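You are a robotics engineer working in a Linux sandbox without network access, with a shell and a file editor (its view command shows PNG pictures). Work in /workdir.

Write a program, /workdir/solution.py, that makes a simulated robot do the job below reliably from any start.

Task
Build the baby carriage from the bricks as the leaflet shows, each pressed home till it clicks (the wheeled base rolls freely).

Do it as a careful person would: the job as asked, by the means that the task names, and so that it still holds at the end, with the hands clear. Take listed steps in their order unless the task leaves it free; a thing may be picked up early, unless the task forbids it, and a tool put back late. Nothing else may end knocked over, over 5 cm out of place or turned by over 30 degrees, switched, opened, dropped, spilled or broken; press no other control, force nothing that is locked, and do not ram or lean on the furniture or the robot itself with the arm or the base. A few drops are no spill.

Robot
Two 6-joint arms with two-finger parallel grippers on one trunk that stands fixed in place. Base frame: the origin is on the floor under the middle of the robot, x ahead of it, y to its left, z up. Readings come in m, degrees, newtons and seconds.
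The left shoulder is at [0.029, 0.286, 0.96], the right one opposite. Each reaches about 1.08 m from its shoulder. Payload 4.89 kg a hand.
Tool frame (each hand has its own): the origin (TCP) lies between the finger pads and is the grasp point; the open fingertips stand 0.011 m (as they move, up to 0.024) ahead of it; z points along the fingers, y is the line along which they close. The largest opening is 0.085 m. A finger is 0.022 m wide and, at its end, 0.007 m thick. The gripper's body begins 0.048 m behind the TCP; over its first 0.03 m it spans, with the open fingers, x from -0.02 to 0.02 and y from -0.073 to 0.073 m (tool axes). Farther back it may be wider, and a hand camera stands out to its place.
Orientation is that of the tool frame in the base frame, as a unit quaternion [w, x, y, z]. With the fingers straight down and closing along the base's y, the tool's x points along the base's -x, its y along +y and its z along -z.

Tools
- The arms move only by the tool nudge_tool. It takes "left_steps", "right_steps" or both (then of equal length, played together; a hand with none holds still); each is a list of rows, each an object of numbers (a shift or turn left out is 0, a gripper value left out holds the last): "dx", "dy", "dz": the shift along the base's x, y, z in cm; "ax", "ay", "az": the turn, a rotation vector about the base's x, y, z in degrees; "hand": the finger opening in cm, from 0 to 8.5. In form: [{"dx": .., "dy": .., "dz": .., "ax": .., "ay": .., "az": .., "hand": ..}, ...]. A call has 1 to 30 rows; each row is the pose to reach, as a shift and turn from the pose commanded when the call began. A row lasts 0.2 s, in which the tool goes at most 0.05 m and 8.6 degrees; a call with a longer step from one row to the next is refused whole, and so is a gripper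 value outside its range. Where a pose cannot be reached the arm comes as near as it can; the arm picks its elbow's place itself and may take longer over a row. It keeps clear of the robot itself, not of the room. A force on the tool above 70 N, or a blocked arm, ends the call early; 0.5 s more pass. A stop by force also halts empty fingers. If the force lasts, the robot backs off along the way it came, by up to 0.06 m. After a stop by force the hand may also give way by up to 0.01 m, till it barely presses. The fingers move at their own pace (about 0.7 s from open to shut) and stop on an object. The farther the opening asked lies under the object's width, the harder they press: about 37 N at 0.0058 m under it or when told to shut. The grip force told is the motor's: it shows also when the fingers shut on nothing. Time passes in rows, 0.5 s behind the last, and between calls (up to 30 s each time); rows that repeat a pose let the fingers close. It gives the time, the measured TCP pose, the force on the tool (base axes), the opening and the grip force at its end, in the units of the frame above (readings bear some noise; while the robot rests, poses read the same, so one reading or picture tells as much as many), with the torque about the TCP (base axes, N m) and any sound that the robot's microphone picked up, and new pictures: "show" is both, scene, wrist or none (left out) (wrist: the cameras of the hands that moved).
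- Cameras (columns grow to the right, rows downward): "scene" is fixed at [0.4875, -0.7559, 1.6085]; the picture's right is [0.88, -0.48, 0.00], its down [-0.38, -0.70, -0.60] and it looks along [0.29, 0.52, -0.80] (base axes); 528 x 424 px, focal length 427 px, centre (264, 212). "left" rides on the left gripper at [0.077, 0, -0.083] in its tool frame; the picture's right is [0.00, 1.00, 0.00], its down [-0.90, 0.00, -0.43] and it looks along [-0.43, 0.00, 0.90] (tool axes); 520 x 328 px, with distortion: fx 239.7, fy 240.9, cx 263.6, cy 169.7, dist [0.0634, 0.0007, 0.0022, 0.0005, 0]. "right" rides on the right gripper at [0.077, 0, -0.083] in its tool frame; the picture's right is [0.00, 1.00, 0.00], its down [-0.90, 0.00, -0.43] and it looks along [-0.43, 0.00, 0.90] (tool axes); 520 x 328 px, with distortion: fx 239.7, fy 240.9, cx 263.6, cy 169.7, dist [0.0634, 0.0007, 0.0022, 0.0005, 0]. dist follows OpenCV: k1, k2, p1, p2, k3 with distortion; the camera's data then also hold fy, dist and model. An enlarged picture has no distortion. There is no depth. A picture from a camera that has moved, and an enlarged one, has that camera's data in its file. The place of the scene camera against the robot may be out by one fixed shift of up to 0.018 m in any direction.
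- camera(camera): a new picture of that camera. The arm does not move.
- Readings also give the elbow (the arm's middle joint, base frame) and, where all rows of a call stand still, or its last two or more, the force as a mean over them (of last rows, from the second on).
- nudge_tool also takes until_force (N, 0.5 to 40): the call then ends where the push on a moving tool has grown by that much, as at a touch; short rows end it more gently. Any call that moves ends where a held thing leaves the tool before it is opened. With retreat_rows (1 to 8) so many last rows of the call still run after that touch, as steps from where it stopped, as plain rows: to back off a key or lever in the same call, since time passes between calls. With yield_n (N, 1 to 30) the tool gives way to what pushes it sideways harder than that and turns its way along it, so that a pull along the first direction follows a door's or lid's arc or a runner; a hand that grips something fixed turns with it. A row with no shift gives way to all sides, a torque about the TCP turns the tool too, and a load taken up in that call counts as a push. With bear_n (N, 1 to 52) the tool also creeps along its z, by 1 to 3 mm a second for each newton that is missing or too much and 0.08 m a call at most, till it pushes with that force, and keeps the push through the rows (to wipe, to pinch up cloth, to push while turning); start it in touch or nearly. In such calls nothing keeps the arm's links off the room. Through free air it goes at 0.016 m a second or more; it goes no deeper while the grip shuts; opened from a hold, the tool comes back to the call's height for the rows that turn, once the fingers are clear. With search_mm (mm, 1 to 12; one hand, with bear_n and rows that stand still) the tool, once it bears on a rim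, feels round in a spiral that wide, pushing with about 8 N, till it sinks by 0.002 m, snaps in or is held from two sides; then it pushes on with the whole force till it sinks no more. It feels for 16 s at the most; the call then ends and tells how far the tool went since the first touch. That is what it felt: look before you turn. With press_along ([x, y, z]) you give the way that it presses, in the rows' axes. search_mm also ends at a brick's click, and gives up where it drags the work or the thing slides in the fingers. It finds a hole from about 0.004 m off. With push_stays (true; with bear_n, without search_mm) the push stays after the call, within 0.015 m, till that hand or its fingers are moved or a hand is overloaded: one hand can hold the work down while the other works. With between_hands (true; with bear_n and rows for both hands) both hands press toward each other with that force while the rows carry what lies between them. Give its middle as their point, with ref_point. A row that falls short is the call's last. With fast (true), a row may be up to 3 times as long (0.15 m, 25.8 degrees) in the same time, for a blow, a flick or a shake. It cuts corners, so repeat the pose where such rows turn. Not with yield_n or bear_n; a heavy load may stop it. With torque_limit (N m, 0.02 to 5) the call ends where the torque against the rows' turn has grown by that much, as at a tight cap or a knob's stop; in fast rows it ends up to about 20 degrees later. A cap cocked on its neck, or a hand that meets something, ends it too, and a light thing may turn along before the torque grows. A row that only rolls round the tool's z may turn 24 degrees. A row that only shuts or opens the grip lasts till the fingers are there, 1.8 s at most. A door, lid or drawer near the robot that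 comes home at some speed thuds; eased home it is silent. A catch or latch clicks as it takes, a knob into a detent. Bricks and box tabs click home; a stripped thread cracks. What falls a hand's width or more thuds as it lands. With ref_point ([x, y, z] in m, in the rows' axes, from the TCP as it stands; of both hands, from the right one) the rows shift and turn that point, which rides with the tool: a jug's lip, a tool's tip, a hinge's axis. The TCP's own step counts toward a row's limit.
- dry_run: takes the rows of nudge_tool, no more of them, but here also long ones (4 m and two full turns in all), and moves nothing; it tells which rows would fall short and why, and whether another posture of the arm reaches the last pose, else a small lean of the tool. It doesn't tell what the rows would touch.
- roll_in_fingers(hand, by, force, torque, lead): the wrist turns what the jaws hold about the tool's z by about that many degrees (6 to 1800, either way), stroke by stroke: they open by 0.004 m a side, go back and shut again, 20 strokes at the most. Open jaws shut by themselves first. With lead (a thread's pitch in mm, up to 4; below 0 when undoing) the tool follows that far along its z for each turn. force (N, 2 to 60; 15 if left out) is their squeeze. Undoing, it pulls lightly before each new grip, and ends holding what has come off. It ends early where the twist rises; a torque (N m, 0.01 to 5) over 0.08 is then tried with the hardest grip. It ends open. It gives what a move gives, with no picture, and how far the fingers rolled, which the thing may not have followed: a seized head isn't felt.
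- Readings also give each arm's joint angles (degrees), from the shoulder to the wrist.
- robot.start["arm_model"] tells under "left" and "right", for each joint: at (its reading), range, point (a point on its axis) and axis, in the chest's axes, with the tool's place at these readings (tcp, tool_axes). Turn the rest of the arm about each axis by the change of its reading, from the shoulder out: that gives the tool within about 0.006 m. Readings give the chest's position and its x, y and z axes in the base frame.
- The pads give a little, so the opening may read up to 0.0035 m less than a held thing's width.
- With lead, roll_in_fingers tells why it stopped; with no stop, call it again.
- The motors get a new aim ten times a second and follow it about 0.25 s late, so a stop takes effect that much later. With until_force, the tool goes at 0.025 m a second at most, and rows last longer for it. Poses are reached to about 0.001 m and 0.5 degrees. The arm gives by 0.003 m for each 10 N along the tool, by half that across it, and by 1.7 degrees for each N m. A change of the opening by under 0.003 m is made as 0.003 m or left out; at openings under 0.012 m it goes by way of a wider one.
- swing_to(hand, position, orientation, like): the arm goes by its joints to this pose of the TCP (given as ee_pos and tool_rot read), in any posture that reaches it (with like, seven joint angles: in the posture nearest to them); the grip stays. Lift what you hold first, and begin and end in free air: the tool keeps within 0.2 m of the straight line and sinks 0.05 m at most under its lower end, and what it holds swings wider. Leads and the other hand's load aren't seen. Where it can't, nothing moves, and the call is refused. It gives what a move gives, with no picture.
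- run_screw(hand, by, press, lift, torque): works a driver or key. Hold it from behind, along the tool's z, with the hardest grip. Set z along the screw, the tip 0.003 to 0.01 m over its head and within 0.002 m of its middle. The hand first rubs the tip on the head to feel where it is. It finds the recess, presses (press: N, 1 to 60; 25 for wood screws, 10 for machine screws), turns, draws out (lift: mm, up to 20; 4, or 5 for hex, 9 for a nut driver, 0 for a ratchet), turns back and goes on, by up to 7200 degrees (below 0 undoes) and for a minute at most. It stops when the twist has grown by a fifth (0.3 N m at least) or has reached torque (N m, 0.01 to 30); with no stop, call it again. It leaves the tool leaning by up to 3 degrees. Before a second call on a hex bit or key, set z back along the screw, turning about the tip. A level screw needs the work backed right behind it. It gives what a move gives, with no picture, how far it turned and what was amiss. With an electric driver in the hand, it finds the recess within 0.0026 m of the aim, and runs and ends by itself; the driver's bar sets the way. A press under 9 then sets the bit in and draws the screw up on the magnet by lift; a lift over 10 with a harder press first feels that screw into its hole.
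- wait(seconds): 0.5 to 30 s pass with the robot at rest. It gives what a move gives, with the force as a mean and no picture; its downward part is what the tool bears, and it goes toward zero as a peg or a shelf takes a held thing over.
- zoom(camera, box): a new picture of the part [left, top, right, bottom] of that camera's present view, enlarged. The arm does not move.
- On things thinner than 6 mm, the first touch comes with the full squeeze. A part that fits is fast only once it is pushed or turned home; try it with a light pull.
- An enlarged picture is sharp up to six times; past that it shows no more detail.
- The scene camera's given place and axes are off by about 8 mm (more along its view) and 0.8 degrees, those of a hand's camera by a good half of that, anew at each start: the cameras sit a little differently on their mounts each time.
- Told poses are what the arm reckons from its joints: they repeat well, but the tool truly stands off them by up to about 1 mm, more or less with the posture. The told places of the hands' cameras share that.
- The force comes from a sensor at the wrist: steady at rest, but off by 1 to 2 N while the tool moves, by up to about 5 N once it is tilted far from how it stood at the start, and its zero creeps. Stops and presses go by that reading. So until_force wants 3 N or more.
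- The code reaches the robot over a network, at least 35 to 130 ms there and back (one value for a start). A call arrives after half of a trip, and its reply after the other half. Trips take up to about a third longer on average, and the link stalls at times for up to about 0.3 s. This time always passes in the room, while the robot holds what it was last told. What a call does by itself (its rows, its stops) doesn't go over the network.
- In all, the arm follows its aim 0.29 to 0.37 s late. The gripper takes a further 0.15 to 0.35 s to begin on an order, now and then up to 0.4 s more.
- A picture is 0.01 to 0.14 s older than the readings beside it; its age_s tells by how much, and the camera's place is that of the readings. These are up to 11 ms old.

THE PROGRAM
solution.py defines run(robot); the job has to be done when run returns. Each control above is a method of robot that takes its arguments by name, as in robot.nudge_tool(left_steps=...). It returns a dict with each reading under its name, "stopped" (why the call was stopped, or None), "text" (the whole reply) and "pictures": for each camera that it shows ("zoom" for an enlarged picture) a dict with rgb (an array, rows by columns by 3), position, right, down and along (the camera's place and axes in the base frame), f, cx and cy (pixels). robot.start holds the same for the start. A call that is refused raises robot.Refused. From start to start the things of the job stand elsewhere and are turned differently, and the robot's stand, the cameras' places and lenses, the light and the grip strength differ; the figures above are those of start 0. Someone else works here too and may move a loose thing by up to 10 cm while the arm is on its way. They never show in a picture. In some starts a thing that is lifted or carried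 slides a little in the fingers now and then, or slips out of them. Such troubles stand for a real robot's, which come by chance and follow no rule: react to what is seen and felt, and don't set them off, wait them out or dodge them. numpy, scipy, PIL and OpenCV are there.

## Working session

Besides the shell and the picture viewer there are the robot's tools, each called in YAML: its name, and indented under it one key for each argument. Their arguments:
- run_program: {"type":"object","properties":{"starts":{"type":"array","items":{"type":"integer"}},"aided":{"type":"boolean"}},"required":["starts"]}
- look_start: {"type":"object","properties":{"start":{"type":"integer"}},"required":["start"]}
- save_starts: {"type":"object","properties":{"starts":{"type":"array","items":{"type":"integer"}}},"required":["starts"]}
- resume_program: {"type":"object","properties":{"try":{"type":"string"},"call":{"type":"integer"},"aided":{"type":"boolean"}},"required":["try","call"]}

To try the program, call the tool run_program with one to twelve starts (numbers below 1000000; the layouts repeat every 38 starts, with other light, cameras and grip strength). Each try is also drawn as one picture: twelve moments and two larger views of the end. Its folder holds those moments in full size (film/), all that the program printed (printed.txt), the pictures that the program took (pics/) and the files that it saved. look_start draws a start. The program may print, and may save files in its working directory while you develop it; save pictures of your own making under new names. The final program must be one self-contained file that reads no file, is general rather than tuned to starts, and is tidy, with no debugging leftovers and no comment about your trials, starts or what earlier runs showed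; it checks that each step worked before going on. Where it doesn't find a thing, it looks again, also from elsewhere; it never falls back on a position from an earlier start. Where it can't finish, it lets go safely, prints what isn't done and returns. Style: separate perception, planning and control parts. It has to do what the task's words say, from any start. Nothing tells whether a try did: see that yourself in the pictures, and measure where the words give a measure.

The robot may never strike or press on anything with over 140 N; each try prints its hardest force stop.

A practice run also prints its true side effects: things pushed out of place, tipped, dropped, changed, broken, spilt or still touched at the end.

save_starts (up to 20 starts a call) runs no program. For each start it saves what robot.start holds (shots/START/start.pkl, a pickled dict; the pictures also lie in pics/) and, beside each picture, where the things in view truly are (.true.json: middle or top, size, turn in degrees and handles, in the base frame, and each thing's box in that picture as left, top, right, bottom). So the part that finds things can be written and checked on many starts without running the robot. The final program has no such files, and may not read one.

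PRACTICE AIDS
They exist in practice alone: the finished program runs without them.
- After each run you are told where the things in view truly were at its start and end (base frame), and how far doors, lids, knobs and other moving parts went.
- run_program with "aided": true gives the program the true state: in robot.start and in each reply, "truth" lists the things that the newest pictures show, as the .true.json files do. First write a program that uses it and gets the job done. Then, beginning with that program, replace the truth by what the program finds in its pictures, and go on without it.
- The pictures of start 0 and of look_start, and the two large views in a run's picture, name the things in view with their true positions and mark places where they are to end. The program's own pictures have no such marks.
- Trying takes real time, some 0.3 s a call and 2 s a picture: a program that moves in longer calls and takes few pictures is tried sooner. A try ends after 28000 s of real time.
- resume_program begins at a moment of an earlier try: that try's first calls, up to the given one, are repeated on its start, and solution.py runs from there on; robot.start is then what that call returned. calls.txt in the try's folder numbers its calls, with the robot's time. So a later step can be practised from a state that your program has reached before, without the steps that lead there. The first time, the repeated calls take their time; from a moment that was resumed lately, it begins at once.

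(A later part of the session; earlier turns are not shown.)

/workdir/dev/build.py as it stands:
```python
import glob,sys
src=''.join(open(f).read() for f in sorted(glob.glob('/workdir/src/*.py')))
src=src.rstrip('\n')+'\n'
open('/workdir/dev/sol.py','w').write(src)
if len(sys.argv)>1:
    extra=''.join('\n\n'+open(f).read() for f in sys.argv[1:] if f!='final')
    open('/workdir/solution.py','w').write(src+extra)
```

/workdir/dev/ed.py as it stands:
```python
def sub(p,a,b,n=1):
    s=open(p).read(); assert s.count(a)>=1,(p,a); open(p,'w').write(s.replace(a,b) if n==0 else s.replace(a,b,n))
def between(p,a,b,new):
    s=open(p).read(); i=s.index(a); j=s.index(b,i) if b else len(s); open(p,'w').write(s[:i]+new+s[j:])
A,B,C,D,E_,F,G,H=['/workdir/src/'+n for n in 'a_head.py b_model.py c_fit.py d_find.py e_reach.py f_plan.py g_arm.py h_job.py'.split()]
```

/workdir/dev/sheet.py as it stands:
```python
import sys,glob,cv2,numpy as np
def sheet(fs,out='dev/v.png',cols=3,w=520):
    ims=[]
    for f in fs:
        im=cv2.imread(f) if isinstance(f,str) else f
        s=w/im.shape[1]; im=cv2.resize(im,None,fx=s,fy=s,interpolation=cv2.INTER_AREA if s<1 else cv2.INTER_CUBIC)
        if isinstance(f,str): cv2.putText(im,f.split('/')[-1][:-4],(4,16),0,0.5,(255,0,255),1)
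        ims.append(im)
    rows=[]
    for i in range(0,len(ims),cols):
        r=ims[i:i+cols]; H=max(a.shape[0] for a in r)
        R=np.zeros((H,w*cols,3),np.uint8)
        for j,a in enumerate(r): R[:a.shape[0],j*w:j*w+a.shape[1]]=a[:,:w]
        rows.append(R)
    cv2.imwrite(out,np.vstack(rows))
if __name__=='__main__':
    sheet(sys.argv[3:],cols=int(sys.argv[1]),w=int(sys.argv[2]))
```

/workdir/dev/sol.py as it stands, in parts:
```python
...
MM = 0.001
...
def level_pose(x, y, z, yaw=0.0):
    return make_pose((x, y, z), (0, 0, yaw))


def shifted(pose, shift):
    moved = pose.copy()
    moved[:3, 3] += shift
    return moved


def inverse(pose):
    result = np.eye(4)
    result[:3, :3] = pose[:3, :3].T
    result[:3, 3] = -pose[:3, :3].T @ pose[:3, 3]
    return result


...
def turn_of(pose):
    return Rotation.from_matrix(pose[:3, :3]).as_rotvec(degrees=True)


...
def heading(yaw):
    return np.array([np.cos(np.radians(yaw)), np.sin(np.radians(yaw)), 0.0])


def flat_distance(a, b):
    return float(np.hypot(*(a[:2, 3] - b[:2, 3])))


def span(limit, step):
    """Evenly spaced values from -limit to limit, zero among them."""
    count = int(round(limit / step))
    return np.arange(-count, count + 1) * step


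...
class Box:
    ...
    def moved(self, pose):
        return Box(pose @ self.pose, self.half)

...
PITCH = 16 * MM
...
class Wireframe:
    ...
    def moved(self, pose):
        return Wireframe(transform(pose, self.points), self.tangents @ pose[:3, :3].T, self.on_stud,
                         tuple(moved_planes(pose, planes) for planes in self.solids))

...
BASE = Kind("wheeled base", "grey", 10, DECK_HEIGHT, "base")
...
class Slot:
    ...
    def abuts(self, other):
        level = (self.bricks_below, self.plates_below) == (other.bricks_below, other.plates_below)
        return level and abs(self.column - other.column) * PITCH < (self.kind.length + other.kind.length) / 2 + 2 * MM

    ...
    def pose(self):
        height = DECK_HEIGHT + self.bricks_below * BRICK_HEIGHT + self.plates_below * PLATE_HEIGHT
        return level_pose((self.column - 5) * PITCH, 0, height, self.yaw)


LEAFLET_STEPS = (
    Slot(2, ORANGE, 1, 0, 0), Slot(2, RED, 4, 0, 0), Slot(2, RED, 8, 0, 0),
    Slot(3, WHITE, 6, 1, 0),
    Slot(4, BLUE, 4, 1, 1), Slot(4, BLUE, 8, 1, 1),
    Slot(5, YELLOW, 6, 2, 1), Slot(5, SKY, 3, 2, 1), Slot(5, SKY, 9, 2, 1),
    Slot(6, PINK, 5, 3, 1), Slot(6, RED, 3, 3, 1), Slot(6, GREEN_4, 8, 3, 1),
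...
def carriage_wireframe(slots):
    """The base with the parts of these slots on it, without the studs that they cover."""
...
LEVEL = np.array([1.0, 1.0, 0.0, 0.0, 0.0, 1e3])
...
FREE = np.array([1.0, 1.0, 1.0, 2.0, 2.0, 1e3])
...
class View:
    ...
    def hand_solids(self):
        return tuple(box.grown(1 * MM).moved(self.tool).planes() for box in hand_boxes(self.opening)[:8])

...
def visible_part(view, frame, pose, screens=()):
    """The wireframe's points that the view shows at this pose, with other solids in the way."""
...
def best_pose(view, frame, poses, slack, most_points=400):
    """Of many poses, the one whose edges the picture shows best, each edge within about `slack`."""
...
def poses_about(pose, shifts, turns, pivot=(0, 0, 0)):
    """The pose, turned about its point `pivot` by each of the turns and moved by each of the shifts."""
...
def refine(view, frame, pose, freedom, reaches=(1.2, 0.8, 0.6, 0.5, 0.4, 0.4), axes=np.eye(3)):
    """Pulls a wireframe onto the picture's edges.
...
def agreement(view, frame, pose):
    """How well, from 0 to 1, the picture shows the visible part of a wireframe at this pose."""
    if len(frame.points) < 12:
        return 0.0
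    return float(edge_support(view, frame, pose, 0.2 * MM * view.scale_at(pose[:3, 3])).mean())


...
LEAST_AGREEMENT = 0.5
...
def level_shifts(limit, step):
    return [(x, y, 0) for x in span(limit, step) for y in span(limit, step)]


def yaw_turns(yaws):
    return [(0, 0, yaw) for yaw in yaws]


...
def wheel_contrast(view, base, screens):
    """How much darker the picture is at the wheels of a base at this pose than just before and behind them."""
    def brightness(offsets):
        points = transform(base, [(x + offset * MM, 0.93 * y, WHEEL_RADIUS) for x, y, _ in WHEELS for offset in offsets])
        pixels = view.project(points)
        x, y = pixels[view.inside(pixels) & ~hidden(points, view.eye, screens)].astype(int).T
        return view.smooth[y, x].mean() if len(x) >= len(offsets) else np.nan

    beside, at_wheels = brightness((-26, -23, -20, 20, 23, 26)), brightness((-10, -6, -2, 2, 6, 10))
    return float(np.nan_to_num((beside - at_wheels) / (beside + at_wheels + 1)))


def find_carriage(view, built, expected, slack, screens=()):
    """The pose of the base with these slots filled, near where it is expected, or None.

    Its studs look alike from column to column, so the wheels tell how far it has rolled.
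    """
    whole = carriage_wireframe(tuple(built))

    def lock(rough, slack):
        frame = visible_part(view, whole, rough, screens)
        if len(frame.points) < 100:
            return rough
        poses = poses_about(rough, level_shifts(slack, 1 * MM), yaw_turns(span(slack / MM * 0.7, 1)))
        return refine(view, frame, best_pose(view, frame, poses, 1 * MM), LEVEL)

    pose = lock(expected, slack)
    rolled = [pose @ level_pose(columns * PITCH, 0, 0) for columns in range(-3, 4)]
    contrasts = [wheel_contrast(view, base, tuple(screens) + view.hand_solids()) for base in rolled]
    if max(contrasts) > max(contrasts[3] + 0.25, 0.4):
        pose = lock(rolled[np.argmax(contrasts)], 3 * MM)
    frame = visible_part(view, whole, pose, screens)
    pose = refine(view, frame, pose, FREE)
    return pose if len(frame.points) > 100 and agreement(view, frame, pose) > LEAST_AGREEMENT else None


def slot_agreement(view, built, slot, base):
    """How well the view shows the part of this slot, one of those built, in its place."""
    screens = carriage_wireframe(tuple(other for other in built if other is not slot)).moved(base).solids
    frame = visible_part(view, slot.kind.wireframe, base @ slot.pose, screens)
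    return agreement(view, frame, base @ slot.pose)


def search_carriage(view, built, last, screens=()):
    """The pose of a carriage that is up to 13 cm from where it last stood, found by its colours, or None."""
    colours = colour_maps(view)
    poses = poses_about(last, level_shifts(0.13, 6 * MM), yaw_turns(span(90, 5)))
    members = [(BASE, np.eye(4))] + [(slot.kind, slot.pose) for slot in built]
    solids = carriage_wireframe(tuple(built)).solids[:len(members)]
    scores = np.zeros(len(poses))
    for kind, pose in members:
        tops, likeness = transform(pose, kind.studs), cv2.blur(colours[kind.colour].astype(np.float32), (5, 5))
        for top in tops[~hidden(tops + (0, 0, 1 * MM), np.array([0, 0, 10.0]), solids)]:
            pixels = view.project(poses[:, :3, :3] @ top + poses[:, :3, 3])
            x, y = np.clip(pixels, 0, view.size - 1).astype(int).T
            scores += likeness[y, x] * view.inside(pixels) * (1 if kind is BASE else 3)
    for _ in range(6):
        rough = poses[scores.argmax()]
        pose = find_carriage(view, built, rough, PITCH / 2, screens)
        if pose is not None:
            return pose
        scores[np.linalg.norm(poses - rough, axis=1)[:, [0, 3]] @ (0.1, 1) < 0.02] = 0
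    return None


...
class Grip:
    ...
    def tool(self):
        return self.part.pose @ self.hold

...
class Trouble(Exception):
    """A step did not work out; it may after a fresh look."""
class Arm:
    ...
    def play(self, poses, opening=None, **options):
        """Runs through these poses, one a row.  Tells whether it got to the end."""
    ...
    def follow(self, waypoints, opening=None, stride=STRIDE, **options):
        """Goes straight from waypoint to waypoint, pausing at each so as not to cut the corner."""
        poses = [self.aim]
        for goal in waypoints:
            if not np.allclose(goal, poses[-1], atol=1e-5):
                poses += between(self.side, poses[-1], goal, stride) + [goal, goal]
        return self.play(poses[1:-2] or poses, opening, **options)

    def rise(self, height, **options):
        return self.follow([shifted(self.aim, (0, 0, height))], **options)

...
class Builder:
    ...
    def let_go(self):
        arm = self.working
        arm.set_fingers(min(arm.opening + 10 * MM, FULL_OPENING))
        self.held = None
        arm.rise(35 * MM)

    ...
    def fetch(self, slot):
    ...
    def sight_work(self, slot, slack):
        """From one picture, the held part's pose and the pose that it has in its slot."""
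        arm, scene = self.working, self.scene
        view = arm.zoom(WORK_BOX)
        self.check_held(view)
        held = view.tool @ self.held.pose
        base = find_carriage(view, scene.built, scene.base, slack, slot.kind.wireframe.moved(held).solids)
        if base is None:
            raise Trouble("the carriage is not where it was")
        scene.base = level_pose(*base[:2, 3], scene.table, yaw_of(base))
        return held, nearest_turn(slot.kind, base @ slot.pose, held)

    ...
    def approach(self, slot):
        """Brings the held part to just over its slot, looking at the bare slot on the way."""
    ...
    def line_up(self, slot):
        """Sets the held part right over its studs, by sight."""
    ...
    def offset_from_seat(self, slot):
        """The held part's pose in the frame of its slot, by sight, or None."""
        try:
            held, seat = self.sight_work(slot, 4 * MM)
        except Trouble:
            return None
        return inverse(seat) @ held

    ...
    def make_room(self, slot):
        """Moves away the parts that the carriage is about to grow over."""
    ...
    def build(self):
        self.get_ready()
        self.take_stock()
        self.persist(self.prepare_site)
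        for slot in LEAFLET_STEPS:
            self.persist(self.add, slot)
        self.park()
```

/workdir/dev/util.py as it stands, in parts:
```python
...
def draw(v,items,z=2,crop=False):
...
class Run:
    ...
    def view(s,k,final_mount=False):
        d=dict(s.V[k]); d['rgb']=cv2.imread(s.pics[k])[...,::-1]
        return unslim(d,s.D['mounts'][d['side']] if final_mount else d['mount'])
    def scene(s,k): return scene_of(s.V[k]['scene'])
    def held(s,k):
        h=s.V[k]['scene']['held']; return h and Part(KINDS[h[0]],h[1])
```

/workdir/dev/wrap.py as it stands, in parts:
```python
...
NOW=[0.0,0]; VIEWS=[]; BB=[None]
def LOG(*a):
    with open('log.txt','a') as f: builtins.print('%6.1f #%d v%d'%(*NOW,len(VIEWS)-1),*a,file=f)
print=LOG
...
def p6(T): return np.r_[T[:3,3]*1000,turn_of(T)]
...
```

```bash
cd /workdir && for s in 42 43 39 62 66 53; do grep -A4 FAIL runs/019_start$s/log.txt | cut -c14-150 | awk -v s=$s '{print s, $0}' | sed 's/  */ /g' | grep -v moving | head -22; done | head -75; ls runs | head -12; grep -h -i "search\|sank\|click" runs/00[2-7]*/{log,printed}.txt 2>/dev/null | cut -c1-260 | head -20
```

```text
42 78 press l red 2x2 brick 23.6 FAIL [ 0.14 -0.42 5.55 -0.12 -0.25 -0.18] low [ 1.01 -0.22 3.05] stop True
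42 79 offset [ 1.83 -0.24 3.23 -0.25 0.46 0.05] held [-0.48 -0.11 0.13]
42 80 offset [ 0.59 -0.53 6.96 -0.27 0.58 -0.08] held [-0.53 -0.46 0.2 ]
42 82 press l red 2x2 brick 25.1 OK [ 0.08 -0.19 5.22 -0.25 -0.57 -0.15] low [ 0.7 0.26 -0.28] stop True
42 86 press l green 2x4 brick 34.0 OK [-0.22 0.26 4.72 0.12 0.54 -0.11] low [ 0.52 0.62 -0.29] stop True
42 
42 98 press r green 2x2 slope 23.6 FAIL [-0.02 0.48 5.23 0.2 -0.63 -0.07] low [ 0.55 -0.38 -0.86] stop True
42 99 offset [ 0.42 -0.01 -0.24 0.01 -0.89 0.08] held [-1.59 0.44 1.03]
42 99 press r green 2x2 slope 40.0 OK [ 0.42 -0.01 -0.24 0.01 -0.89 0.08] low [ 0.05 -0.18 -1.04] stop True
42 103 press r red 2x2 brick 22.0 OK [ 0.21 -0.39 5.37 0.25 -0.68 0.32] low [-1.01 0. -0.13] stop True
42 107 press r green 2x3 slope 30.4 OK [-0.15 -0.36 5.45 -0. 0.37 -0.27] low [ 0.14 -0.68 0.47] stop True
43 51 press r blue 2x4 brick 30.4 FAIL [ 0.43 0.14 5.23 0.11 -0.24 -0.17] low [ 1.51 0. -0.27] stop True
43 52 offset [-0.28 -0.06 -0.28 -0.05 -0.17 0.06] held [ 0.14 -0.91 -0.63]
43 52 press r blue 2x4 brick 40.0 OK [-0.28 -0.06 -0.28 -0.05 -0.17 0.06] low [ 1.85 0.13 -3.18] stop True
43 58 press r blue 2x4 brick 30.4 OK [ 0.1 -0.36 5.85 -0.19 -0.1 -0.24] low [-3.13 0.03 -0.41] stop True
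43 
43 86 press l green 2x4 brick 34.0 FAIL [ 0.46 0.11 5.91 -0. -0.21 0. ] low [0.72 0.64 4.22] stop True
43 87 offset [ 0.39 0.58 4.87 0.07 -1.71 -0.18] held [-9.09 -0.95 -0.16]
43 88 offset [ 0.5 -0.23 7.97 -0.26 -2. -0.09] held [-9.4 -0.88 0.1 ]
43 90 press l green 2x4 brick 35.5 OK [ 0.34 -0.31 4.9 -0.21 0.13 0. ] low [-0.32 0.31 -1.01] stop True
43 94 press r green 2x3 brick 23.6 FAIL [-0.18 -0.05 5.31 -0.11 -0.16 0.23] low [1.5 0.06 0.4 ] stop True
43 95 offset [ 0.23 -0.09 -0.28 -0.05 -0.89 0.26] held [ 0.64 -1.44 0.28]
43 95 press r green 2x3 brick 40.0 OK [ 0.23 -0.09 -0.28 -0.05 -0.89 0.26] low [ 0.32 -0.76 -2.88] stop True
43 99 press r green 2x2 slope 23.6 OK [ 0.37 0.19 5.25 -0.48 -0.06 0.35] low [ 1.01 0.09 -0.04] stop True
43 106 press l red 2x2 brick 22.0 OK [-0.28 -0.24 4.65 -0.01 -0.04 -0.29] low [ 0.12 -0.73 -0.55] stop True
39 53 press l blue 2x4 brick 30.4 FAIL [-0.12 0.27 5.06 0.22 -0.32 -0.39] low [ 0.76 -0.05 -0.54] stop True
39 54 offset [-0.29 -0.17 -0.46 -0.03 -0.29 0.01] held [ 1.73 -0.77 -0.52]
39 54 press l blue 2x4 brick 40.0 OK [-0.29 -0.17 -0.46 -0.03 -0.29 0.01] low [-0.63 -1.2 -3.94] stop True
39 62 press l blue 2x4 brick 30.4 OK [ 0.02 0.6 4.32 0.21 -0.65 -0.58] low [-0.51 0.35 -0.56] stop True
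39 67 press l yellow 2x4 brick 34.0 OK [-0.1 -0.29 5.73 0.11 0.23 0.32] low [-0.51 0.09 -0.06] stop True
39 
39 106 press l red 2x2 brick 22.0 FAIL [0.04 0.2 5.16 0.15 0.17 0.41] low [-0.58 0.33 2.96] stop True
39 107 offset [-0.9 0.49 3.21 0.56 0.29 0.35] held [-7.38 -0.23 -0.27]
39 108 offset [-0.84 0.32 6.27 0.03 0.28 0.31] held [-7.41 0. -0.25]
39 112 press l red 2x2 brick 23.5 OK [-0.13 0.33 5.28 0.17 0.22 0.43] low [ 0.54 0.5 -1.02] stop True
39 116 press l green 2x3 slope 30.4 FAIL [-0.38 0.16 5.04 0. 0.1 0.34] low [ 0.09 -0.41 2.78] stop True
39 117 offset [ 0.01 -0.72 3.18 0.14 -0.26 0.46] held [-1.32 -0.61 -0.19]
39 117 press l green 2x3 slope 40.0 OK [ 0.01 -0.72 3.18 0.14 -0.26 0.46] low [ 0.68 -1.02 -3.24] stop True
39 121 press l black 2x4 brick 23.6 OK [-0.26 -0.26 4.6 0.34 -0.11 0.32] low [ 0.35 0.61 -0.19] stop True
39 122 built 17 cpu 70
62 78 press l light blue 2x2 brick 23.6 FAIL [-0.45 -0.07 5.64 -0.24 -0.29 0.06] low [0.04 0.16 2.96] stop True
62 79 offset [-0.31 0.16 3.4 0.14 -0.5 0.08] held [-6.72 -0.37 -0.12]
62 79 press l light blue 2x2 brick 40.0 OK [-0.31 0.16 3.4 0.14 -0.5 0.08] low [-0.06 1.56 -0.89] stop True
62 83 press l pink 2x2 plate 23.6 FAIL [-0.24 -0.07 4.91 -0.28 0.27 0.21] low [1.07 0.48 3.33] stop True
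62 84 offset [-0.85 0.35 3.97 0.25 -0.8 0.31] held [-1.7 -0.89 0.31]
62 85 offset [-0.82 -0.15 6.96 0.26 -0.9 0.29] held [-2.12 -0.6 0.34]
62 87 press l pink 2x2 plate 25.1 OK [ 0.18 -0.26 6.14 -0.34 0.07 -0.21] low [ 0.81 0.06 -0.76] stop True
62 91 press r red 2x2 brick 23.6 OK [ 0.22 -0.27 5.13 -0.77 0.14 -0.59] low [ 0.24 0.97 -0.78] stop True
62 
62 104 press r green 2x2 slope 23.6 FAIL [ 0.22 -0.22 5.8 -0.05 -0.8 -0.61] low [ 0.8 -0.09 3.4 ] stop True
62 105 offset [ 1.17 -0.31 3.81 -0.07 -0.69 -1.12] held [-0.4 -1.33 1.01]
62 106 offset [ 1.18 -0.38 6.85 -0.17 -0.57 -1.05] held [-0.97 -0.99 1.14]
62 108 press r green 2x2 slope 25.1 FAIL [-0.2 0.14 4.92 -0.29 -0.56 -0.56] low [ 0.56 0.01 -0.78] stop True
62 109 offset [ 0.68 -0.38 -0.68 -0.39 -0.73 -0.63] held [-1.23 -0.77 1. ]
62 109 press r green 2x2 slope 40.0 OK [ 0.68 -0.38 -0.68 -0.39 -0.73 -0.63] low [ 2.72 -0.72 -1.81] stop True
62 115 press l red 2x2 brick 22.0 OK [ 0.26 -0.22 4.99 0.09 0.57 0.32] low [ 0.89 0.12 -0.91] stop True
62 119 press l green 2x3 slope 30.4 FAIL [-0.26 0.24 5.12 0.08 0.36 0.61] low [-0.62 0.1 1.94] stop True
62 120 offset [ 0.75 0.1 2.16 -0.41 -0.48 0.37] held [-1.09 0.61 -0.64]
62 120 press l green 2x3 slope 40.0 OK [ 0.75 0.1 2.16 -0.41 -0.48 0.37] low [ 1.03 -1.3 -2.64] stop True
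62 128 press l black 2x4 brick 23.6 OK [ 0.25 0.48 5.03 0.04 -0.6 0.49] low [-0.41 0.41 -0.56] stop True
62 129 built 17 cpu 72
66 99 press r green 2x2 slope 23.6 FAIL [-0.28 0.37 5.3 -0.55 -0.37 -0.1 ] low [1.36 0.15 0.31] stop True
66 100 offset [-0.43 0.08 0.57 -0.32 -0.52 -0.04] held [ 0.78 -1.33 1.44]
66 100 press r green 2x2 slope 40.0 OK [-0.43 0.08 0.57 -0.32 -0.52 -0.04] low [ 1.9 -0.4 -1.87] stop True
66 106 press r red 2x2 brick 22.0 OK [-0.09 -0.03 5.48 -0.07 0.03 -0.07] low [-0.4 -0.06 -1.02] stop True
53 75 press l light blue 2x2 brick 23.6 FAIL [ 0.27 -0.22 5. 0.21 0.04 -0.36] low [ 0.04 -0.47 2.81] stop True
53 76 offset [ 0.02 -0.7 2.88 0.29 0.17 -0.27] held [-1.66 -0.3 -0.06]
53 76 press l light blue 2x2 brick 40.0 OK [ 0.02 -0.7 2.88 0.29 0.17 -0.27] low [ 0.51 -1.77 -3.9 ] stop True
53 80 press r light blue 2x2 brick 23.6 OK [ 0.17 -0.23 4.58 0.02 -0.19 -0.04] low [-0.1 -0.97 -1.21] stop True
53 84 press l pink 2x2 plate 23.6 OK [-0.19 0.25 5.48 0.24 0.2 -0.29] low [ 0.13 -0.54 -0.71] stop True
002_start1
004_start1
005_start1
006_start1
007_start19
008_start19
009_start19
009_start37
010_start37
011_start10
011_start13
011_start14
```

```bash
cd /workdir && sed -n 15,40p dev/e4.py; ls runs/005_start1 runs/006_start1 | head -30; grep -rh -i "search" runs/00[2-8]*/*.txt | cut -c1-330 | head -12
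```

```text
    def place(h,col,z,off,dz=0.007,mode='plain'):
        T=B+u*(0.016*(col-5)+off[0])+v*off[1]
        z0=z+0.0238+dz
        x.go(h,[*T,0.90],down(yb))
        x.go(h,[*T,z0+0.008],hold=1,show='wrist')
        robot.zoom(camera=h,box=[130,90,390,254])
        x.go(h,[*T,z0-0.006],until_force=4,step=0.002,tag=f'touch {off} seat {z0:.4f}')
        if mode=='plain':
            for f in (8,15,25,35):
                r=x.go(h,bear_n=f,hold=4,tag=f'bear {f}')
                if 'click' in r['text']: break
        if 'plain'!=mode or 'click' not in r['text']:
            r=x.go(h,bear_n=30,search_mm=4,hold=3,tag='search')
        LOG([k for k in r if not k.startswith(('left_','right_'))])
        robot.zoom(camera=h,box=[130,90,390,254])
        r=x.go(h,hand=4.5,tag='open')
        r=x.go(h,[*T,0.90],show='wrist')
        LOG([(t['centre'],t['yaw']) for t in r['truth'] if 'base' in t['name'] or t['centre'][2]>0.76])
    pick('right',[0.622,-0.368],-27)
    place('right',4,0.772,(0,0))
    pick('right',[0.856,-0.3],-20)
    place('right',8,0.772,(0.002,0))
    pick('right',[0.744,-0.275],-14)
    place('right',1,0.772,(0,0.002))
    pick('right',[0.676,-0.197],-22)
    place('right',4,0.7912,(0.002,-0.002),mode='search')
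runs/005_start1:
calls.txt
film
film.png
pics
printed.txt
solution.py

runs/006_start1:
calls.txt
film
film.png
pics
printed.txt
solution.py
search 33.7 right [ 0.7095 -0.0438  0.8004] err [-0.7  1.7  0. ] [0. 0. 0.] F [-2.0, 0.1, 8.3] T [-0.11, 0.09, 0.0] w 0.0 31.3 ['the right tool went since the first touch: [-0.0004, 0.0015, 0.0]']
```

```bash
cd /workdir && grep -h "^touch\|^bear\|^search\|^\[(" runs/00[4-6]*/printed.txt | sed 's/T \[[^]]*\]//' | cut -c1-260 | head -40
```

```text
(no output)
```

```bash
cd /workdir && ls runs/ | head -5; ls runs/002_start1 runs/004_start1; grep -l -i "bear\|search" runs/00*/*.txt; grep -h -i "bear\|search" runs/00*/*.txt | sed 's/T \[[^]]*\]//' | cut -c1-300 | head -30
```

```text
002_start1
004_start1
005_start1
006_start1
007_start19
runs/002_start1:
pics

runs/004_start1:
calls.txt
film
film.png
pics
printed.txt
solution.py
runs/008_start19/log.txt
search 33.7 right [ 0.7095 -0.0438  0.8004] err [-0.7  1.7  0. ] [0. 0. 0.] F [-2.0, 0.1, 8.3]  w 0.0 31.3 ['the right tool went since the first touch: [-0.0004, 0.0015, 0.0]']
```

```bash
cd /workdir && cat > dev/e10.py <<'E'
_rng=np.random.default_rng(5)
def _add(self,slot):
    self.make_room(slot); self.fetch(slot); arm=self.working
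    k=LEAFLET_STEPS.index(slot)
    for size in ((0,1.0,1.6,2.2)[(k+SEED[0])%4],0,0,0):
        self.approach(slot); self.line_up(slot)
        a=_rng.uniform(0,360)
        d=heading(a)*size*MM
        for o in self.scene.built:
            if slot.abuts(o) and np.sign(slot.column-o.column)*(d@self.scene.base[:3,0])<0: d=-d
        if size: arm.follow([shifted(arm.aim,d)])
        seat=self.dev_seat; e=p6(inverse(seat)@arm.pose@self.held.pose); c=arm.clicks; t=NOW[0]; b0=self.scene.base.copy()
        arm.play([arm.aim]*2,bear_n=36,search_mm=3,press_along=[0,0,-1])
        r=arm.robot.last
        odd=[l[:230] for l in r['text'].split('\n') if not l.startswith(('left_','right_','chest','t:','left joints','right joints'))]
        LOG('search',slot.kind.name[:12],size,'OK' if arm.clicks>c else 'FAIL','%.1fs'%(NOW[0]-t),e[:3],p6(inverse(seat)@arm.pose@self.held.pose)[:3],'F',arm.force,odd)
        arm.aim=arm.pose
        ok=arm.clicks>c
        self.offset_from_seat(slot); LOG('       base moved',p6(inverse(b0)@self.scene.base)[[0,1,5]])
        if ok:
            self.scene.built.append(slot); self.let_go(); return
        arm.rise(8*MM)
    raise Trouble('no click')
Builder.add=_add
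SEED=[0]
def main(b):
    SEED[0]=int(b.arms['left'].pose[0,3]*1e4)%4
    b.build()
E
python3 dev/build.py dev/wrap.py dev/e10.py
```

```text
(no output)
```

run_program:
  starts: [40,66]

```text
start 40: the program ran to its end; ended at 499 s after 302 calls; force stops 0; side effects: pram is still touched; pram is still touched; picture: runs/020_start40/film.png
truly, at the start (base frame, m): grey wheeled base middle [0.815, -0.092, 0.758], turned 77.0 degrees; red two-by-two brick middle [0.653, -0.062, 0.752], turned -115.0 degrees; red two-by-two brick middle [0.936, -0.158, 0.752], turned 78.0 degrees; orange round brick middle [0.694, 0.053, 0.752], turned -144.0 degrees; white two-by-six building plate middle [0.934, -0.287, 0.745], turned 102.0 degrees; blue two-by-four brick middle [0.783, 0.285, 0.752], turned 57.0 degrees; blue two-by-four brick middle [0.72, -0.279, 0.752], turned 0.0 degrees; light blue two-by-two brick middle [0.79, 0.366, 0.752], turned -102.0 degrees; yellow two-by-four brick middle [0.956, -0.061, 0.752], turned -88.0 degrees; light blue two-by-two brick middle [0.707, -0.378, 0.752], turned -107.0 degrees; pink two-by-two building plate middle [0.709, 0.223, 0.745], turned -18.0 degrees; red two-by-two brick middle [0.782, 0.076, 0.752], turned -123.0 degrees; light green two-by-four brick middle [0.822, 0.433, 0.752], turned -43.0 degrees; red two-by-two brick middle [0.711, -0.21, 0.752], turned -176.0 degrees; light green two-by-three brick middle [0.844, 0.1, 0.752], turned -92.0 degrees; light green two-by-two sloped brick middle [0.646, -0.224, 0.752], turned -48.0 degrees
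truly, at the end (base frame, m): grey wheeled base middle [0.868, -0.28, 0.787], turned -2.0 degrees; red two-by-two brick middle [0.916, -0.282, 0.813], turned -92.0 degrees; red two-by-two brick middle [0.954, -0.153, 0.752], turned 105.0 degrees; orange round brick middle [0.804, -0.278, 0.813], turned -2.0 degrees; white two-by-six building plate middle [0.884, -0.281, 0.826], turned 178.0 degrees; blue two-by-four brick middle [0.783, 0.285, 0.752], turned 57.0 degrees; blue two-by-four brick middle [0.709, -0.307, 0.752], turned -43.0 degrees; light blue two-by-two brick middle [0.79, 0.366, 0.752], turned -102.0 degrees; yellow two-by-four brick middle [0.883, -0.1, 0.752], turned -86.0 degrees; pink two-by-two building plate middle [0.709, 0.223, 0.745], turned -18.0 degrees; red two-by-two brick middle [0.782, 0.076, 0.752], turned -123.0 degrees; light green two-by-four brick middle [0.822, 0.433, 0.752], turned -43.0 degrees; red two-by-two brick middle [0.852, -0.28, 0.813], turned -2.0 degrees; light green two-by-three brick middle [0.844, 0.1, 0.752], turned -92.0 degrees; light green two-by-two sloped brick middle [0.646, -0.224, 0.752], turned -48.0 degrees; black two-by-four brick middle [0.917, 0.161, 0.752], turned -21.0 degrees

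start 66: the program ran to its end; ended at 535 s after 317 calls; force stops 0; side effects: pram is still touched; pram is still touched; picture: runs/020_start66/film.png
truly, at the start (base frame, m): grey wheeled base middle [0.894, 0.072, 0.758], turned 91.0 degrees; red two-by-two brick middle [0.785, -0.262, 0.752], turned -75.0 degrees; red two-by-two brick middle [0.966, -0.047, 0.752], turned 141.0 degrees; orange round brick middle [0.786, 0.108, 0.752], turned -84.0 degrees; white two-by-six building plate middle [0.733, -0.164, 0.745], turned -173.0 degrees; blue two-by-four brick middle [1.015, 0.359, 0.752], turned 139.0 degrees; blue two-by-four brick middle [0.957, -0.267, 0.752], turned 101.0 degrees; light blue two-by-two brick middle [0.85, 0.278, 0.752], turned 20.0 degrees; yellow two-by-four brick middle [0.775, -0.021, 0.752], turned 40.0 degrees; light blue two-by-two brick middle [0.802, -0.102, 0.752], turned 45.0 degrees; pink two-by-two building plate middle [0.873, 0.362, 0.745], turned 20.0 degrees; red two-by-two brick middle [0.855, 0.196, 0.752], turned 154.0 degrees; light green two-by-four brick middle [0.96, 0.246, 0.752], turned -150.0 degrees; red two-by-two brick middle [0.754, -0.323, 0.752], turned 163.0 degrees; light green two-by-three brick middle [1.003, 0.125, 0.752], turned -43.0 degrees; light green two-by-two sloped brick middle [0.829, -0.436, 0.752], turned -144.0 degrees
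truly, at the end (base frame, m): grey wheeled base middle [0.87, -0.252, 0.787], turned 51.0 degrees; red two-by-two brick middle [0.9, -0.215, 0.813], turned -39.0 degrees; red two-by-two brick middle [0.966, -0.047, 0.752], turned 141.0 degrees; orange round brick middle [0.829, -0.302, 0.812], turned 141.0 degrees; white two-by-six building plate middle [0.88, -0.239, 0.826], turned -129.0 degrees; blue two-by-four brick middle [1.015, 0.359, 0.752], turned 139.0 degrees; blue two-by-four brick middle [0.965, -0.268, 0.752], turned 88.0 degrees; light blue two-by-two brick middle [0.85, 0.278, 0.752], turned 20.0 degrees; yellow two-by-four brick middle [0.897, -0.062, 0.752], turned 152.0 degrees; light blue two-by-two brick middle [0.964, -0.155, 0.752], turned 34.0 degrees; pink two-by-two building plate middle [0.873, 0.362, 0.745], turned 20.0 degrees; red two-by-two brick middle [0.855, 0.196, 0.752], turned 154.0 degrees; light green two-by-four brick middle [0.96, 0.246, 0.752], turned -150.0 degrees; red two-by-two brick middle [0.86, -0.264, 0.813], turned 51.0 degrees; light green two-by-three brick middle [1.003, 0.125, 0.752], turned -43.0 degrees; light green two-by-two sloped brick middle [0.829, -0.436, 0.752], turned -144.0 degrees
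```

```bash
cd /workdir && for s in 40 66; do grep -v "moving\|^ *File\|^    \|offset" runs/020_start$s/log.txt | sed 's/  */ /g' | cut -d' ' -f5- | cut -c1-330 | head -18; done
```

```text
search orange round 0 OK 8.2s [-0.42 0.03 5.17] [-5.41 -3.03 -0.62] F [-0.5 -0.2 2.6] ['the right tool went since the first touch: [-0.0002, 0.0053, -0.003]', 'heard: click', 'stopped in row 2 (right hand): it sank and bears again, or is held from two sides; the commanded pose is now the measured one']
base moved [0. 0. 0.]
search red 2x2 bric 1.0 OK 7.0s [0.98 1.52 5.15] [-1.39 -0.46 -0.15] F [-2.5 1. 2.2] ['the right tool went since the first touch: [-0.0006, 0.0023, -0.0043]', 'heard: click', 'stopped in row 2 (right hand): it sank and bears again, or is held from two sides; the commanded pose is now the measured one']
base moved [ 1.26 -0.11 -0.19]
search red 2x2 bric 1.6 OK 16.1s [ 0.99 -0.95 5.06] [ 0.8 -0.18 -0.53] F [-2. 1.3 4.4] ['the left tool went since the first touch: [0.0011, -0.0008, -0.0045]', 'heard: click', 'stopped in row 2 (left hand): it sank and bears again, or is held from two sides; the commanded pose is now the measured one']
base moved [-1.23 0.02 0.17]
search white 2x6 pl 2.2 FAIL 17.3s [-1.43 -1.17 5.81] [-0.35 -0.34 3. ] F [-5.2 2.8 7.3] ['the right tool went since the first touch: [0.0, -0.0021, -0.0014]']
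base moved [ 0.34 0.42 -0.6 ]
trouble: the carriage is not where it was
trouble: no place to set down the white 2x6 plate
trouble: no place to set down the white 2x6 plate
trouble: no place to set down the white 2x6 plate
trouble: no place to set down the white 2x6 plate
trouble: no place to set down the white 2x6 plate
trouble: no place to set down the white 2x6 plate
trouble: no place to set down the white 2x6 plate
Traceback (most recent call last):

search orange round 1.6 OK 5.4s [ 1.23 -1.26 5.15] [ 0.01 -1.83 -1.44] F [-2.2 1.9 2.7] ['the left tool went since the first touch: [-0.0011, 0.0001, -0.0047]', 'heard: click', 'stopped in row 2 (left hand): it sank and bears again, or is held from two sides; the commanded pose is now the measured one']
base moved [-0.69 0.18 0.2 ]
search red 2x2 bric 2.2 OK 17.1s [ 1.45 -1.05 4.74] [-0.27 3.29 -0.68] F [-0.1 -0.5 3.4] ['the right tool went since the first touch: [0.0007, 0.0045, -0.0043]', 'heard: click', 'stopped in row 2 (right hand): it sank and bears again, or is held from two sides; the commanded pose is now the measured one']
base moved [ 3.65 0.25 -0.11]
search red 2x2 bric 0 OK 14.6s [0.24 0.13 4.75] [-0.68 -3.11 -0.12] F [-0.8 0.1 0.6] ['the right tool went since the first touch: [0.0015, 0.0016, -0.003]', 'heard: click', 'stopped in row 2 (right hand): it sank and bears again, or is held from two sides; the commanded pose is now the measured one']
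base moved [ 2.61 -0.91 0.11]
search white 2x6 pl 1.0 FAIL 17.3s [ 0.83 -0.01 4.89] [-0.39 -2. 2.97] F [-4.2 2.5 7.9] ['the right tool went since the first touch: [0.0008, -0.0028, -0.0014]']
base moved [-0.51 -1.65 -1.22]
trouble: the carriage is not where it was
trouble: no place to set down the white 2x6 plate
trouble: no place to set down the white 2x6 plate
trouble: no place to set down the white 2x6 plate
trouble: no place to set down the white 2x6 plate
trouble: no place to set down the white 2x6 plate
trouble: no place to set down the white 2x6 plate
trouble: no place to set down the white 2x6 plate
Traceback (most recent call last):
```

```bash
cd /workdir && cat > dev/t24.py <<'E'
from util import *
import sol
sol.LEAST_AGREEMENT=0
for d in sorted(glob.glob('/workdir/runs/019_*')):
    R=Run(d.split('/')[-1]); out=[]; sl=[]; nosl=[]
    for k in range(len(R.V)-1):
        if abs(R.V[k]['f']-346)>25: continue
        h=R.held(k); sc=R.scene(k)
        if sc.base is None: continue
        v=R.view(k)
        if flat_distance(v.tool,sc.base)>0.13: continue
        if h is not None and h.kind is not BASE and len(sc.built)<17 and h.kind is LEAFLET_STEPS[len(sc.built)].kind and k%2==0:
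            scr=h.kind.wireframe.moved(v.tool@h.pose).solids
            p=find_carriage(v,sc.built,sc.base,4*MM,scr)
            if p is None: out.append((0,k)); continue
            fr=visible_part(v,carriage_wireframe(tuple(sc.built)),p,scr)
            out.append((round(agreement(v,fr,p),2),k,len(sc.built)))
        elif h is None and len(R.V[k+1]['scene']['built'])>len(sc.built):
            s=LEAFLET_STEPS[len(sc.built)]; b=sc.built+[s]
            p=find_carriage(v,b,sc.base,5*MM)
            sl.append((round(slot_agreement(v,b,s,p),2),len(sc.built)) if p is not None else (0,len(sc.built)))
    out.sort(); sl.sort()
    print(d[-7:],out[:3],'med',out[len(out)//2][0],'| slot',sl[:3])
E
python3 dev/build.py; python3 dev/t24.py
```

```text
start39 [(0.67, 84, 10), (0.71, 48, 3), (0.72, 104, 14)] med 0.75 | slot [(0.78, 0), (0.78, 4), (0.78, 14)]
start40 [(0.67, 92, 14), (0.68, 64, 7), (0.74, 46, 3)] med 0.75 | slot [(0.74, 15), (0.77, 4), (0.79, 1)]
start42 [(0.56, 50, 4), (0.59, 56, 5), (0.6, 60, 6)] med 0.73 | slot [(0.49, 4), (0.67, 2), (0.71, 15)]
start43 [(0.68, 58, 5), (0.69, 94, 12), (0.7, 102, 14)] med 0.77 | slot [(0.73, 15), (0.77, 5), (0.78, 4)]
start48 [(0.66, 266, 2), (0.67, 318, 2), (0.68, 134, 2)] med 0.88 | slot [(0.36, 1), (0.77, 0)]
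start50 [(0.58, 50, 3), (0.58, 52, 3), (0.59, 62, 5)] med 0.72 | slot [(0.66, 5), (0.68, 4), (0.73, 1)]
start53 [(0, 108), (0.67, 80, 8), (0.7, 110, 14)] med 0.76 | slot [(0.76, 14), (0.77, 15), (0.8, 1)]
start54 [(0.64, 120, 14), (0.68, 68, 3), (0.68, 88, 7)] med 0.79 | slot [(0.73, 2), (0.74, 4), (0.75, 1)]
start55 [(0.69, 136, 12), (0.71, 138, 12), (0.73, 110, 6)] med 0.76 | slot [(0.78, 1), (0.79, 4), (0.8, 0)]
start62 [(0.74, 74, 7), (0.75, 54, 3), (0.75, 66, 5)] med 0.79 | slot [(0.74, 0), (0.76, 4), (0.77, 10)]
start66 [(0.69, 70, 7), (0.71, 74, 8), (0.71, 82, 10)] med 0.76 | slot [(0.71, 15), (0.76, 10), (0.78, 0)]
start71 [(0.57, 70, 7), (0.68, 78, 9), (0.69, 82, 10)] med 0.76 | slot [(0.75, 7), (0.78, 9), (0.79, 0)]
```

```bash
cd /workdir && cat > dev/t25.py <<'E'
from util import *
import sol
sol.LEAST_AGREEMENT=0
ims=[]
for a in sys.argv[1:]:
    if '_' in a: R=Run(a); continue
    k=int(a); h=R.held(k); sc=R.scene(k); v=R.view(k)
    b=sc.built if h else sc.built+[LEAFLET_STEPS[len(sc.built)]]
    scr=h.kind.wireframe.moved(v.tool@h.pose).solids if h else ()
    p=find_carriage(v,b,sc.base,4*MM,scr)
    fr=visible_part(v,carriage_wireframe(tuple(b)),sc.base if p is None else p,scr)
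    rolled=[sc.base@level_pose(c*PITCH,0,0) for c in range(-3,4)]
    print(k,None if p is None else ((inverse(sc.base)@p)[:3,3]*1000,turn_of(inverse(sc.base)@p),agreement(v,fr,p)),np.array([wheel_contrast(v,q,tuple(scr)+v.hand_solids()) for q in rolled]).round(2))
    ims.append(draw(v,[(fr,sc.base if p is None else p)],2))
sheet(ims,'dev/v.png',2,800)
E
python3 dev/t25.py 019_start48 44 48 53 019_start42 51
```

```text
44 (array([-15.132,  -0.255,   0.301]), array([-0.046, -0.045,  0.019]), 0.6435486674308777) [-0.06 -0.14  0.38  0.    0.   -0.04 -0.03]
48 (array([-0.891, -0.305,  0.687]), array([ 0.045,  0.348, -0.017]), 0.8751111626625061) [-0.06 -0.19  0.4   0.    0.   -0.03 -0.02]
53 (array([0.517, 0.376, 0.481]), array([0.001, 0.272, 0.016]), 0.8764723539352417) [-0.03 -0.21  0.37  0.    0.   -0.02 -0.03]
51 (array([16.947,  0.215,  0.69 ]), array([ 0.209,  0.038, -0.105]), 0.6112455129623413) [ 0.01  0.01  0.01 -0.07  0.6   0.29 -0.22]
```

View /workdir/dev/v.png

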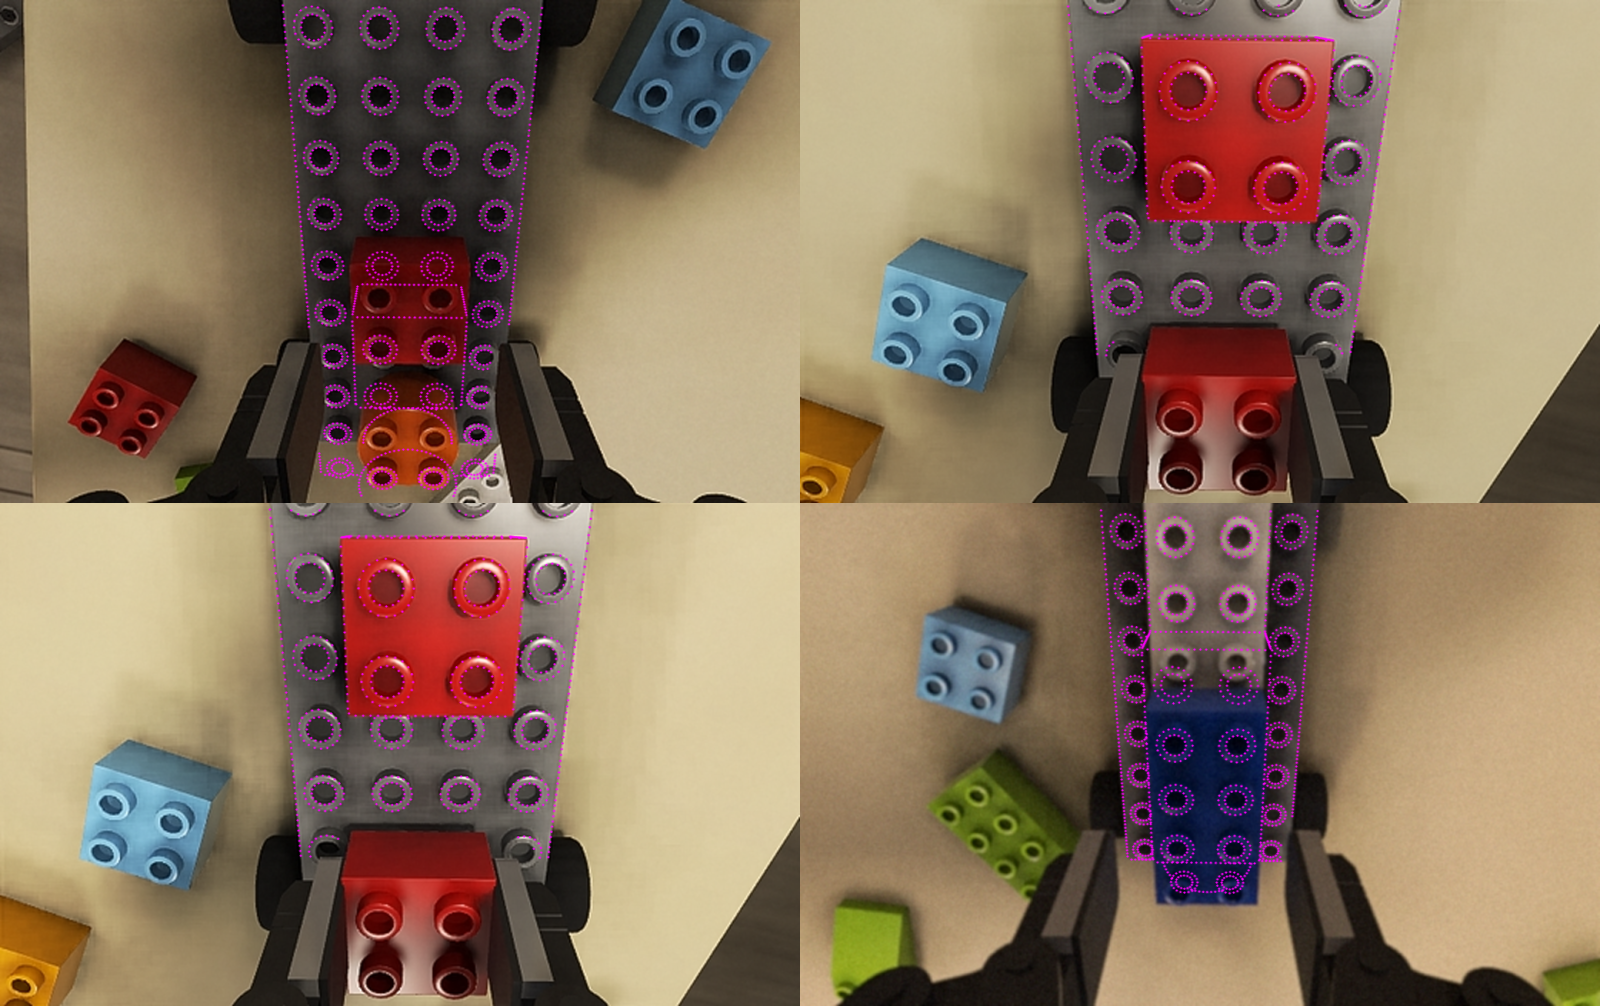

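```bash
cd /workdir && cat > dev/t26.py <<'E'
from util import *
import sol,collections
res=collections.defaultdict(list)
for d in sorted(glob.glob('/workdir/runs/019_*')):
    if '48' in d[-3:]: continue
    R=Run(d.split('/')[-1])
    for k in range(1,len(R.V)-1):
        if abs(R.V[k]['f']-346)>25: continue
        h=R.held(k); sc=R.scene(k)
        if sc.base is None or h is None or R.held(k-1) is not None or len(sc.built)>16 or h.kind is not LEAFLET_STEPS[len(sc.built)].kind: continue
        v=R.view(k)
        if flat_distance(v.tool,sc.base)>0.13: continue
        scr=h.kind.wireframe.moved(v.tool@h.pose).solids
        base=R.scene(k+1).base; whole=carriage_wireframe(tuple(sc.built))
        base=refine(v,visible_part(v,whole,base,scr),base,LEVEL)
        ev=[];w=[]
        for c in range(-3,4):
            p=base@level_pose(c*PITCH,0,0); fr=visible_part(v,whole,p,scr)
            ev.append((agreement(v,fr,p)-0.4)*len(fr.points)); w.append(wheel_contrast(v,p,tuple(scr)+v.hand_solids()))
        ev=np.array(ev); w=np.array(w); o=[0,1,2,4,5,6]
        res[len(sc.built)].append((ev[3]-ev[o].max(),w[3],w[o].max(),(ev+150*w)[3]-(ev+150*w)[o].max()))
for n in sorted(res):
    a=np.array(res[n]); print(n,len(a),'edge margin',np.sort(a[:,0])[:3].round(),'wheel true min %.2f other max %.2f'%(a[:,1].min(),a[:,2].max()),'both',np.sort(a[:,3])[:3].round())
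E
python3 dev/t26.py
```

```text
0 11 edge margin [83. 87. 88.] wheel true min 0.66 other max 0.13 both [174. 180. 181.]
1 12 edge margin [1. 1. 2.] wheel true min 0.52 other max 0.50 both [20. 25. 39.]
2 11 edge margin [62. 68. 74.] wheel true min 0.64 other max 0.11 both [167. 170. 173.]
3 11 edge margin [10. 13. 15.] wheel true min 0.61 other max 0.12 both [ 98. 110. 113.]
4 11 edge margin [-6. -5. -1.] wheel true min 0.63 other max 0.27 both [ 89. 101. 101.]
5 12 edge margin [-67.  -2.  89.] wheel true min 0.46 other max 0.20 both [ 20.  50. 199.]
6 11 edge margin [-13. -13. -10.] wheel true min 0.63 other max 0.17 both [78. 88. 96.]
7 11 edge margin [ 41. 216. 226.] wheel true min 0.65 other max 0.24 both [137. 321. 324.]
8 11 edge margin [158. 183. 201.] wheel true min 0.64 other max 0.11 both [269. 280. 289.]
9 11 edge margin [27. 33. 34.] wheel true min 0.62 other max 0.34 both [140. 143. 149.]
10 11 edge margin [190. 193. 197.] wheel true min 0.65 other max 0.16 both [280. 283. 291.]
11 11 edge margin [ 87.  87. 101.] wheel true min 0.66 other max 0.11 both [175. 178. 199.]
12 12 edge margin [  0. 103. 107.] wheel true min 0.00 other max 0.13 both [  0. 189. 199.]
13 10 edge margin [ 52. 145. 161.] wheel true min 0.67 other max 0.10 both [166. 254. 257.]
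14 10 edge margin [  1. 185. 223.] wheel true min -0.04 other max 0.64 both [-102.  282.  312.]
15 10 edge margin [  0. 100. 104.] wheel true min 0.66 other max 0.21 both [ 87. 199. 200.]
16 9 edge margin [734. 922. 945.] wheel true min 0.28 other max 0.10 both [ 781.  978. 1008.]
```

```bash
cd /workdir && cat > /tmp/p.py <<'E'
import sys; sys.path.insert(0,'/workdir/dev')
from ed import *
sub(D,"return float(np.nan_to_num((beside - at_wheels) / (beside + at_wheels + 1)))","return float(np.nan_to_num((beside - at_wheels) / (beside + at_wheels + 1), nan=0.35))")
between(D,"def find_carriage(","def slot_agreement",'''def find_carriage(view, built, expected, slack, screens=(), may_have_rolled=False):
    """The pose of the base with these slots filled, near where it is expected, or None.

    Its studs look alike from column to column, so its ends and wheels tell how far it has rolled.
    """
    whole = carriage_wireframe(tuple(built))

    def lock(rough, slack):
        frame = visible_part(view, whole, rough, screens)
        if len(frame.points) < 100:
            return rough
        poses = poses_about(rough, level_shifts(slack, 1 * MM), yaw_turns(span(slack / MM * 0.7, 1)))
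        return refine(view, frame, best_pose(view, frame, poses, 1 * MM), LEVEL)

    def evidence(base):
        frame = visible_part(view, whole, base, screens)
        return ((agreement(view, frame, base) - 0.45) * len(frame.points)
                + 200 * wheel_contrast(view, base, tuple(screens) + view.hand_solids()))

    pose = lock(expected, slack)
    if may_have_rolled:
        rolled = max((pose @ level_pose(columns * PITCH, 0, 0) for columns in (-3, -2, -1, 1, 2, 3)), key=evidence)
        if evidence(rolled) > evidence(pose) + 25:
            pose = lock(rolled, 3 * MM)
    frame = visible_part(view, whole, pose, screens)
    pose = refine(view, frame, pose, FREE)
    return pose if len(frame.points) > 100 and agreement(view, frame, pose) > LEAST_AGREEMENT else None


''')
sub(D,"find_carriage(view, built, rough, PITCH / 2, screens)","find_carriage(view, built, rough, PITCH / 2, screens, may_have_rolled=True)")
sub(H,"base = find_carriage(view, scene.built, scene.base, slack, slot.kind.wireframe.moved(held).solids)",
"""base = find_carriage(view, scene.built, scene.base, slack, slot.kind.wireframe.moved(held).solids,
                             may_have_rolled=slack >= PITCH / 2)""")
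sub('/workdir/dev/t26.py','-0.4)*len','-0.45)*len'); sub('/workdir/dev/t26.py','150*w','200*w',0)
sub('/workdir/dev/t26.py',"        res[len","        if (ev+200*w)[3]-(ev+200*w)[o].max()<30: print(d[-7:],k,len(sc.built),ev.round(),w.round(2))\n        res[len")
E
python3 /tmp/p.py; python3 dev/build.py; python3 dev/t26.py | grep start;  python3 dev/t25.py 019_start48 44 48 53 019_start42 51 | cut -c1-150
```

```text
start43 55 5 [-3. 11. 14. 18. 19. 20. 20.] [-0.02 -0.09  0.16  0.46  0.35  0.35  0.35]
start53 108 14 [36. 35. 35. 36. 36. 33. 28.] [-0.15 -0.07  0.55 -0.04  0.64  0.07 -0.26]
start54 107 12 [-5. -0. -0. -0. -0. -0. -0.] [0.35 0.35 0.35 0.35 0.35 0.35 0.35]
start66 36 1 [336. 356. 387. 391. 293. 174. 106.] [-0.08  0.35  0.45  0.56  0.12 -0.25  0.03]
44 (array([ 0.859, -0.27 ,  0.272]), array([-0.099, -0.04 ,  0.014]), 0.8293247222900391) [-0.06 -0.14  0.38  0.35  0.35 -0.04 -0.03]
48 (array([-0.891, -0.305,  0.687]), array([ 0.045,  0.348, -0.017]), 0.8751111626625061) [-0.06 -0.19  0.4   0.35  0.35 -0.03 -0.02]
53 (array([0.517, 0.376, 0.481]), array([0.001, 0.272, 0.016]), 0.8764723539352417) [-0.03 -0.21  0.37  0.35  0.35 -0.02 -0.03]
51 (array([0.981, 0.25 , 0.644]), array([ 0.236, -0.023, -0.082]), 0.6708090901374817) [ 0.01  0.01  0.01 -0.07  0.6   0.29 -0.22]
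```

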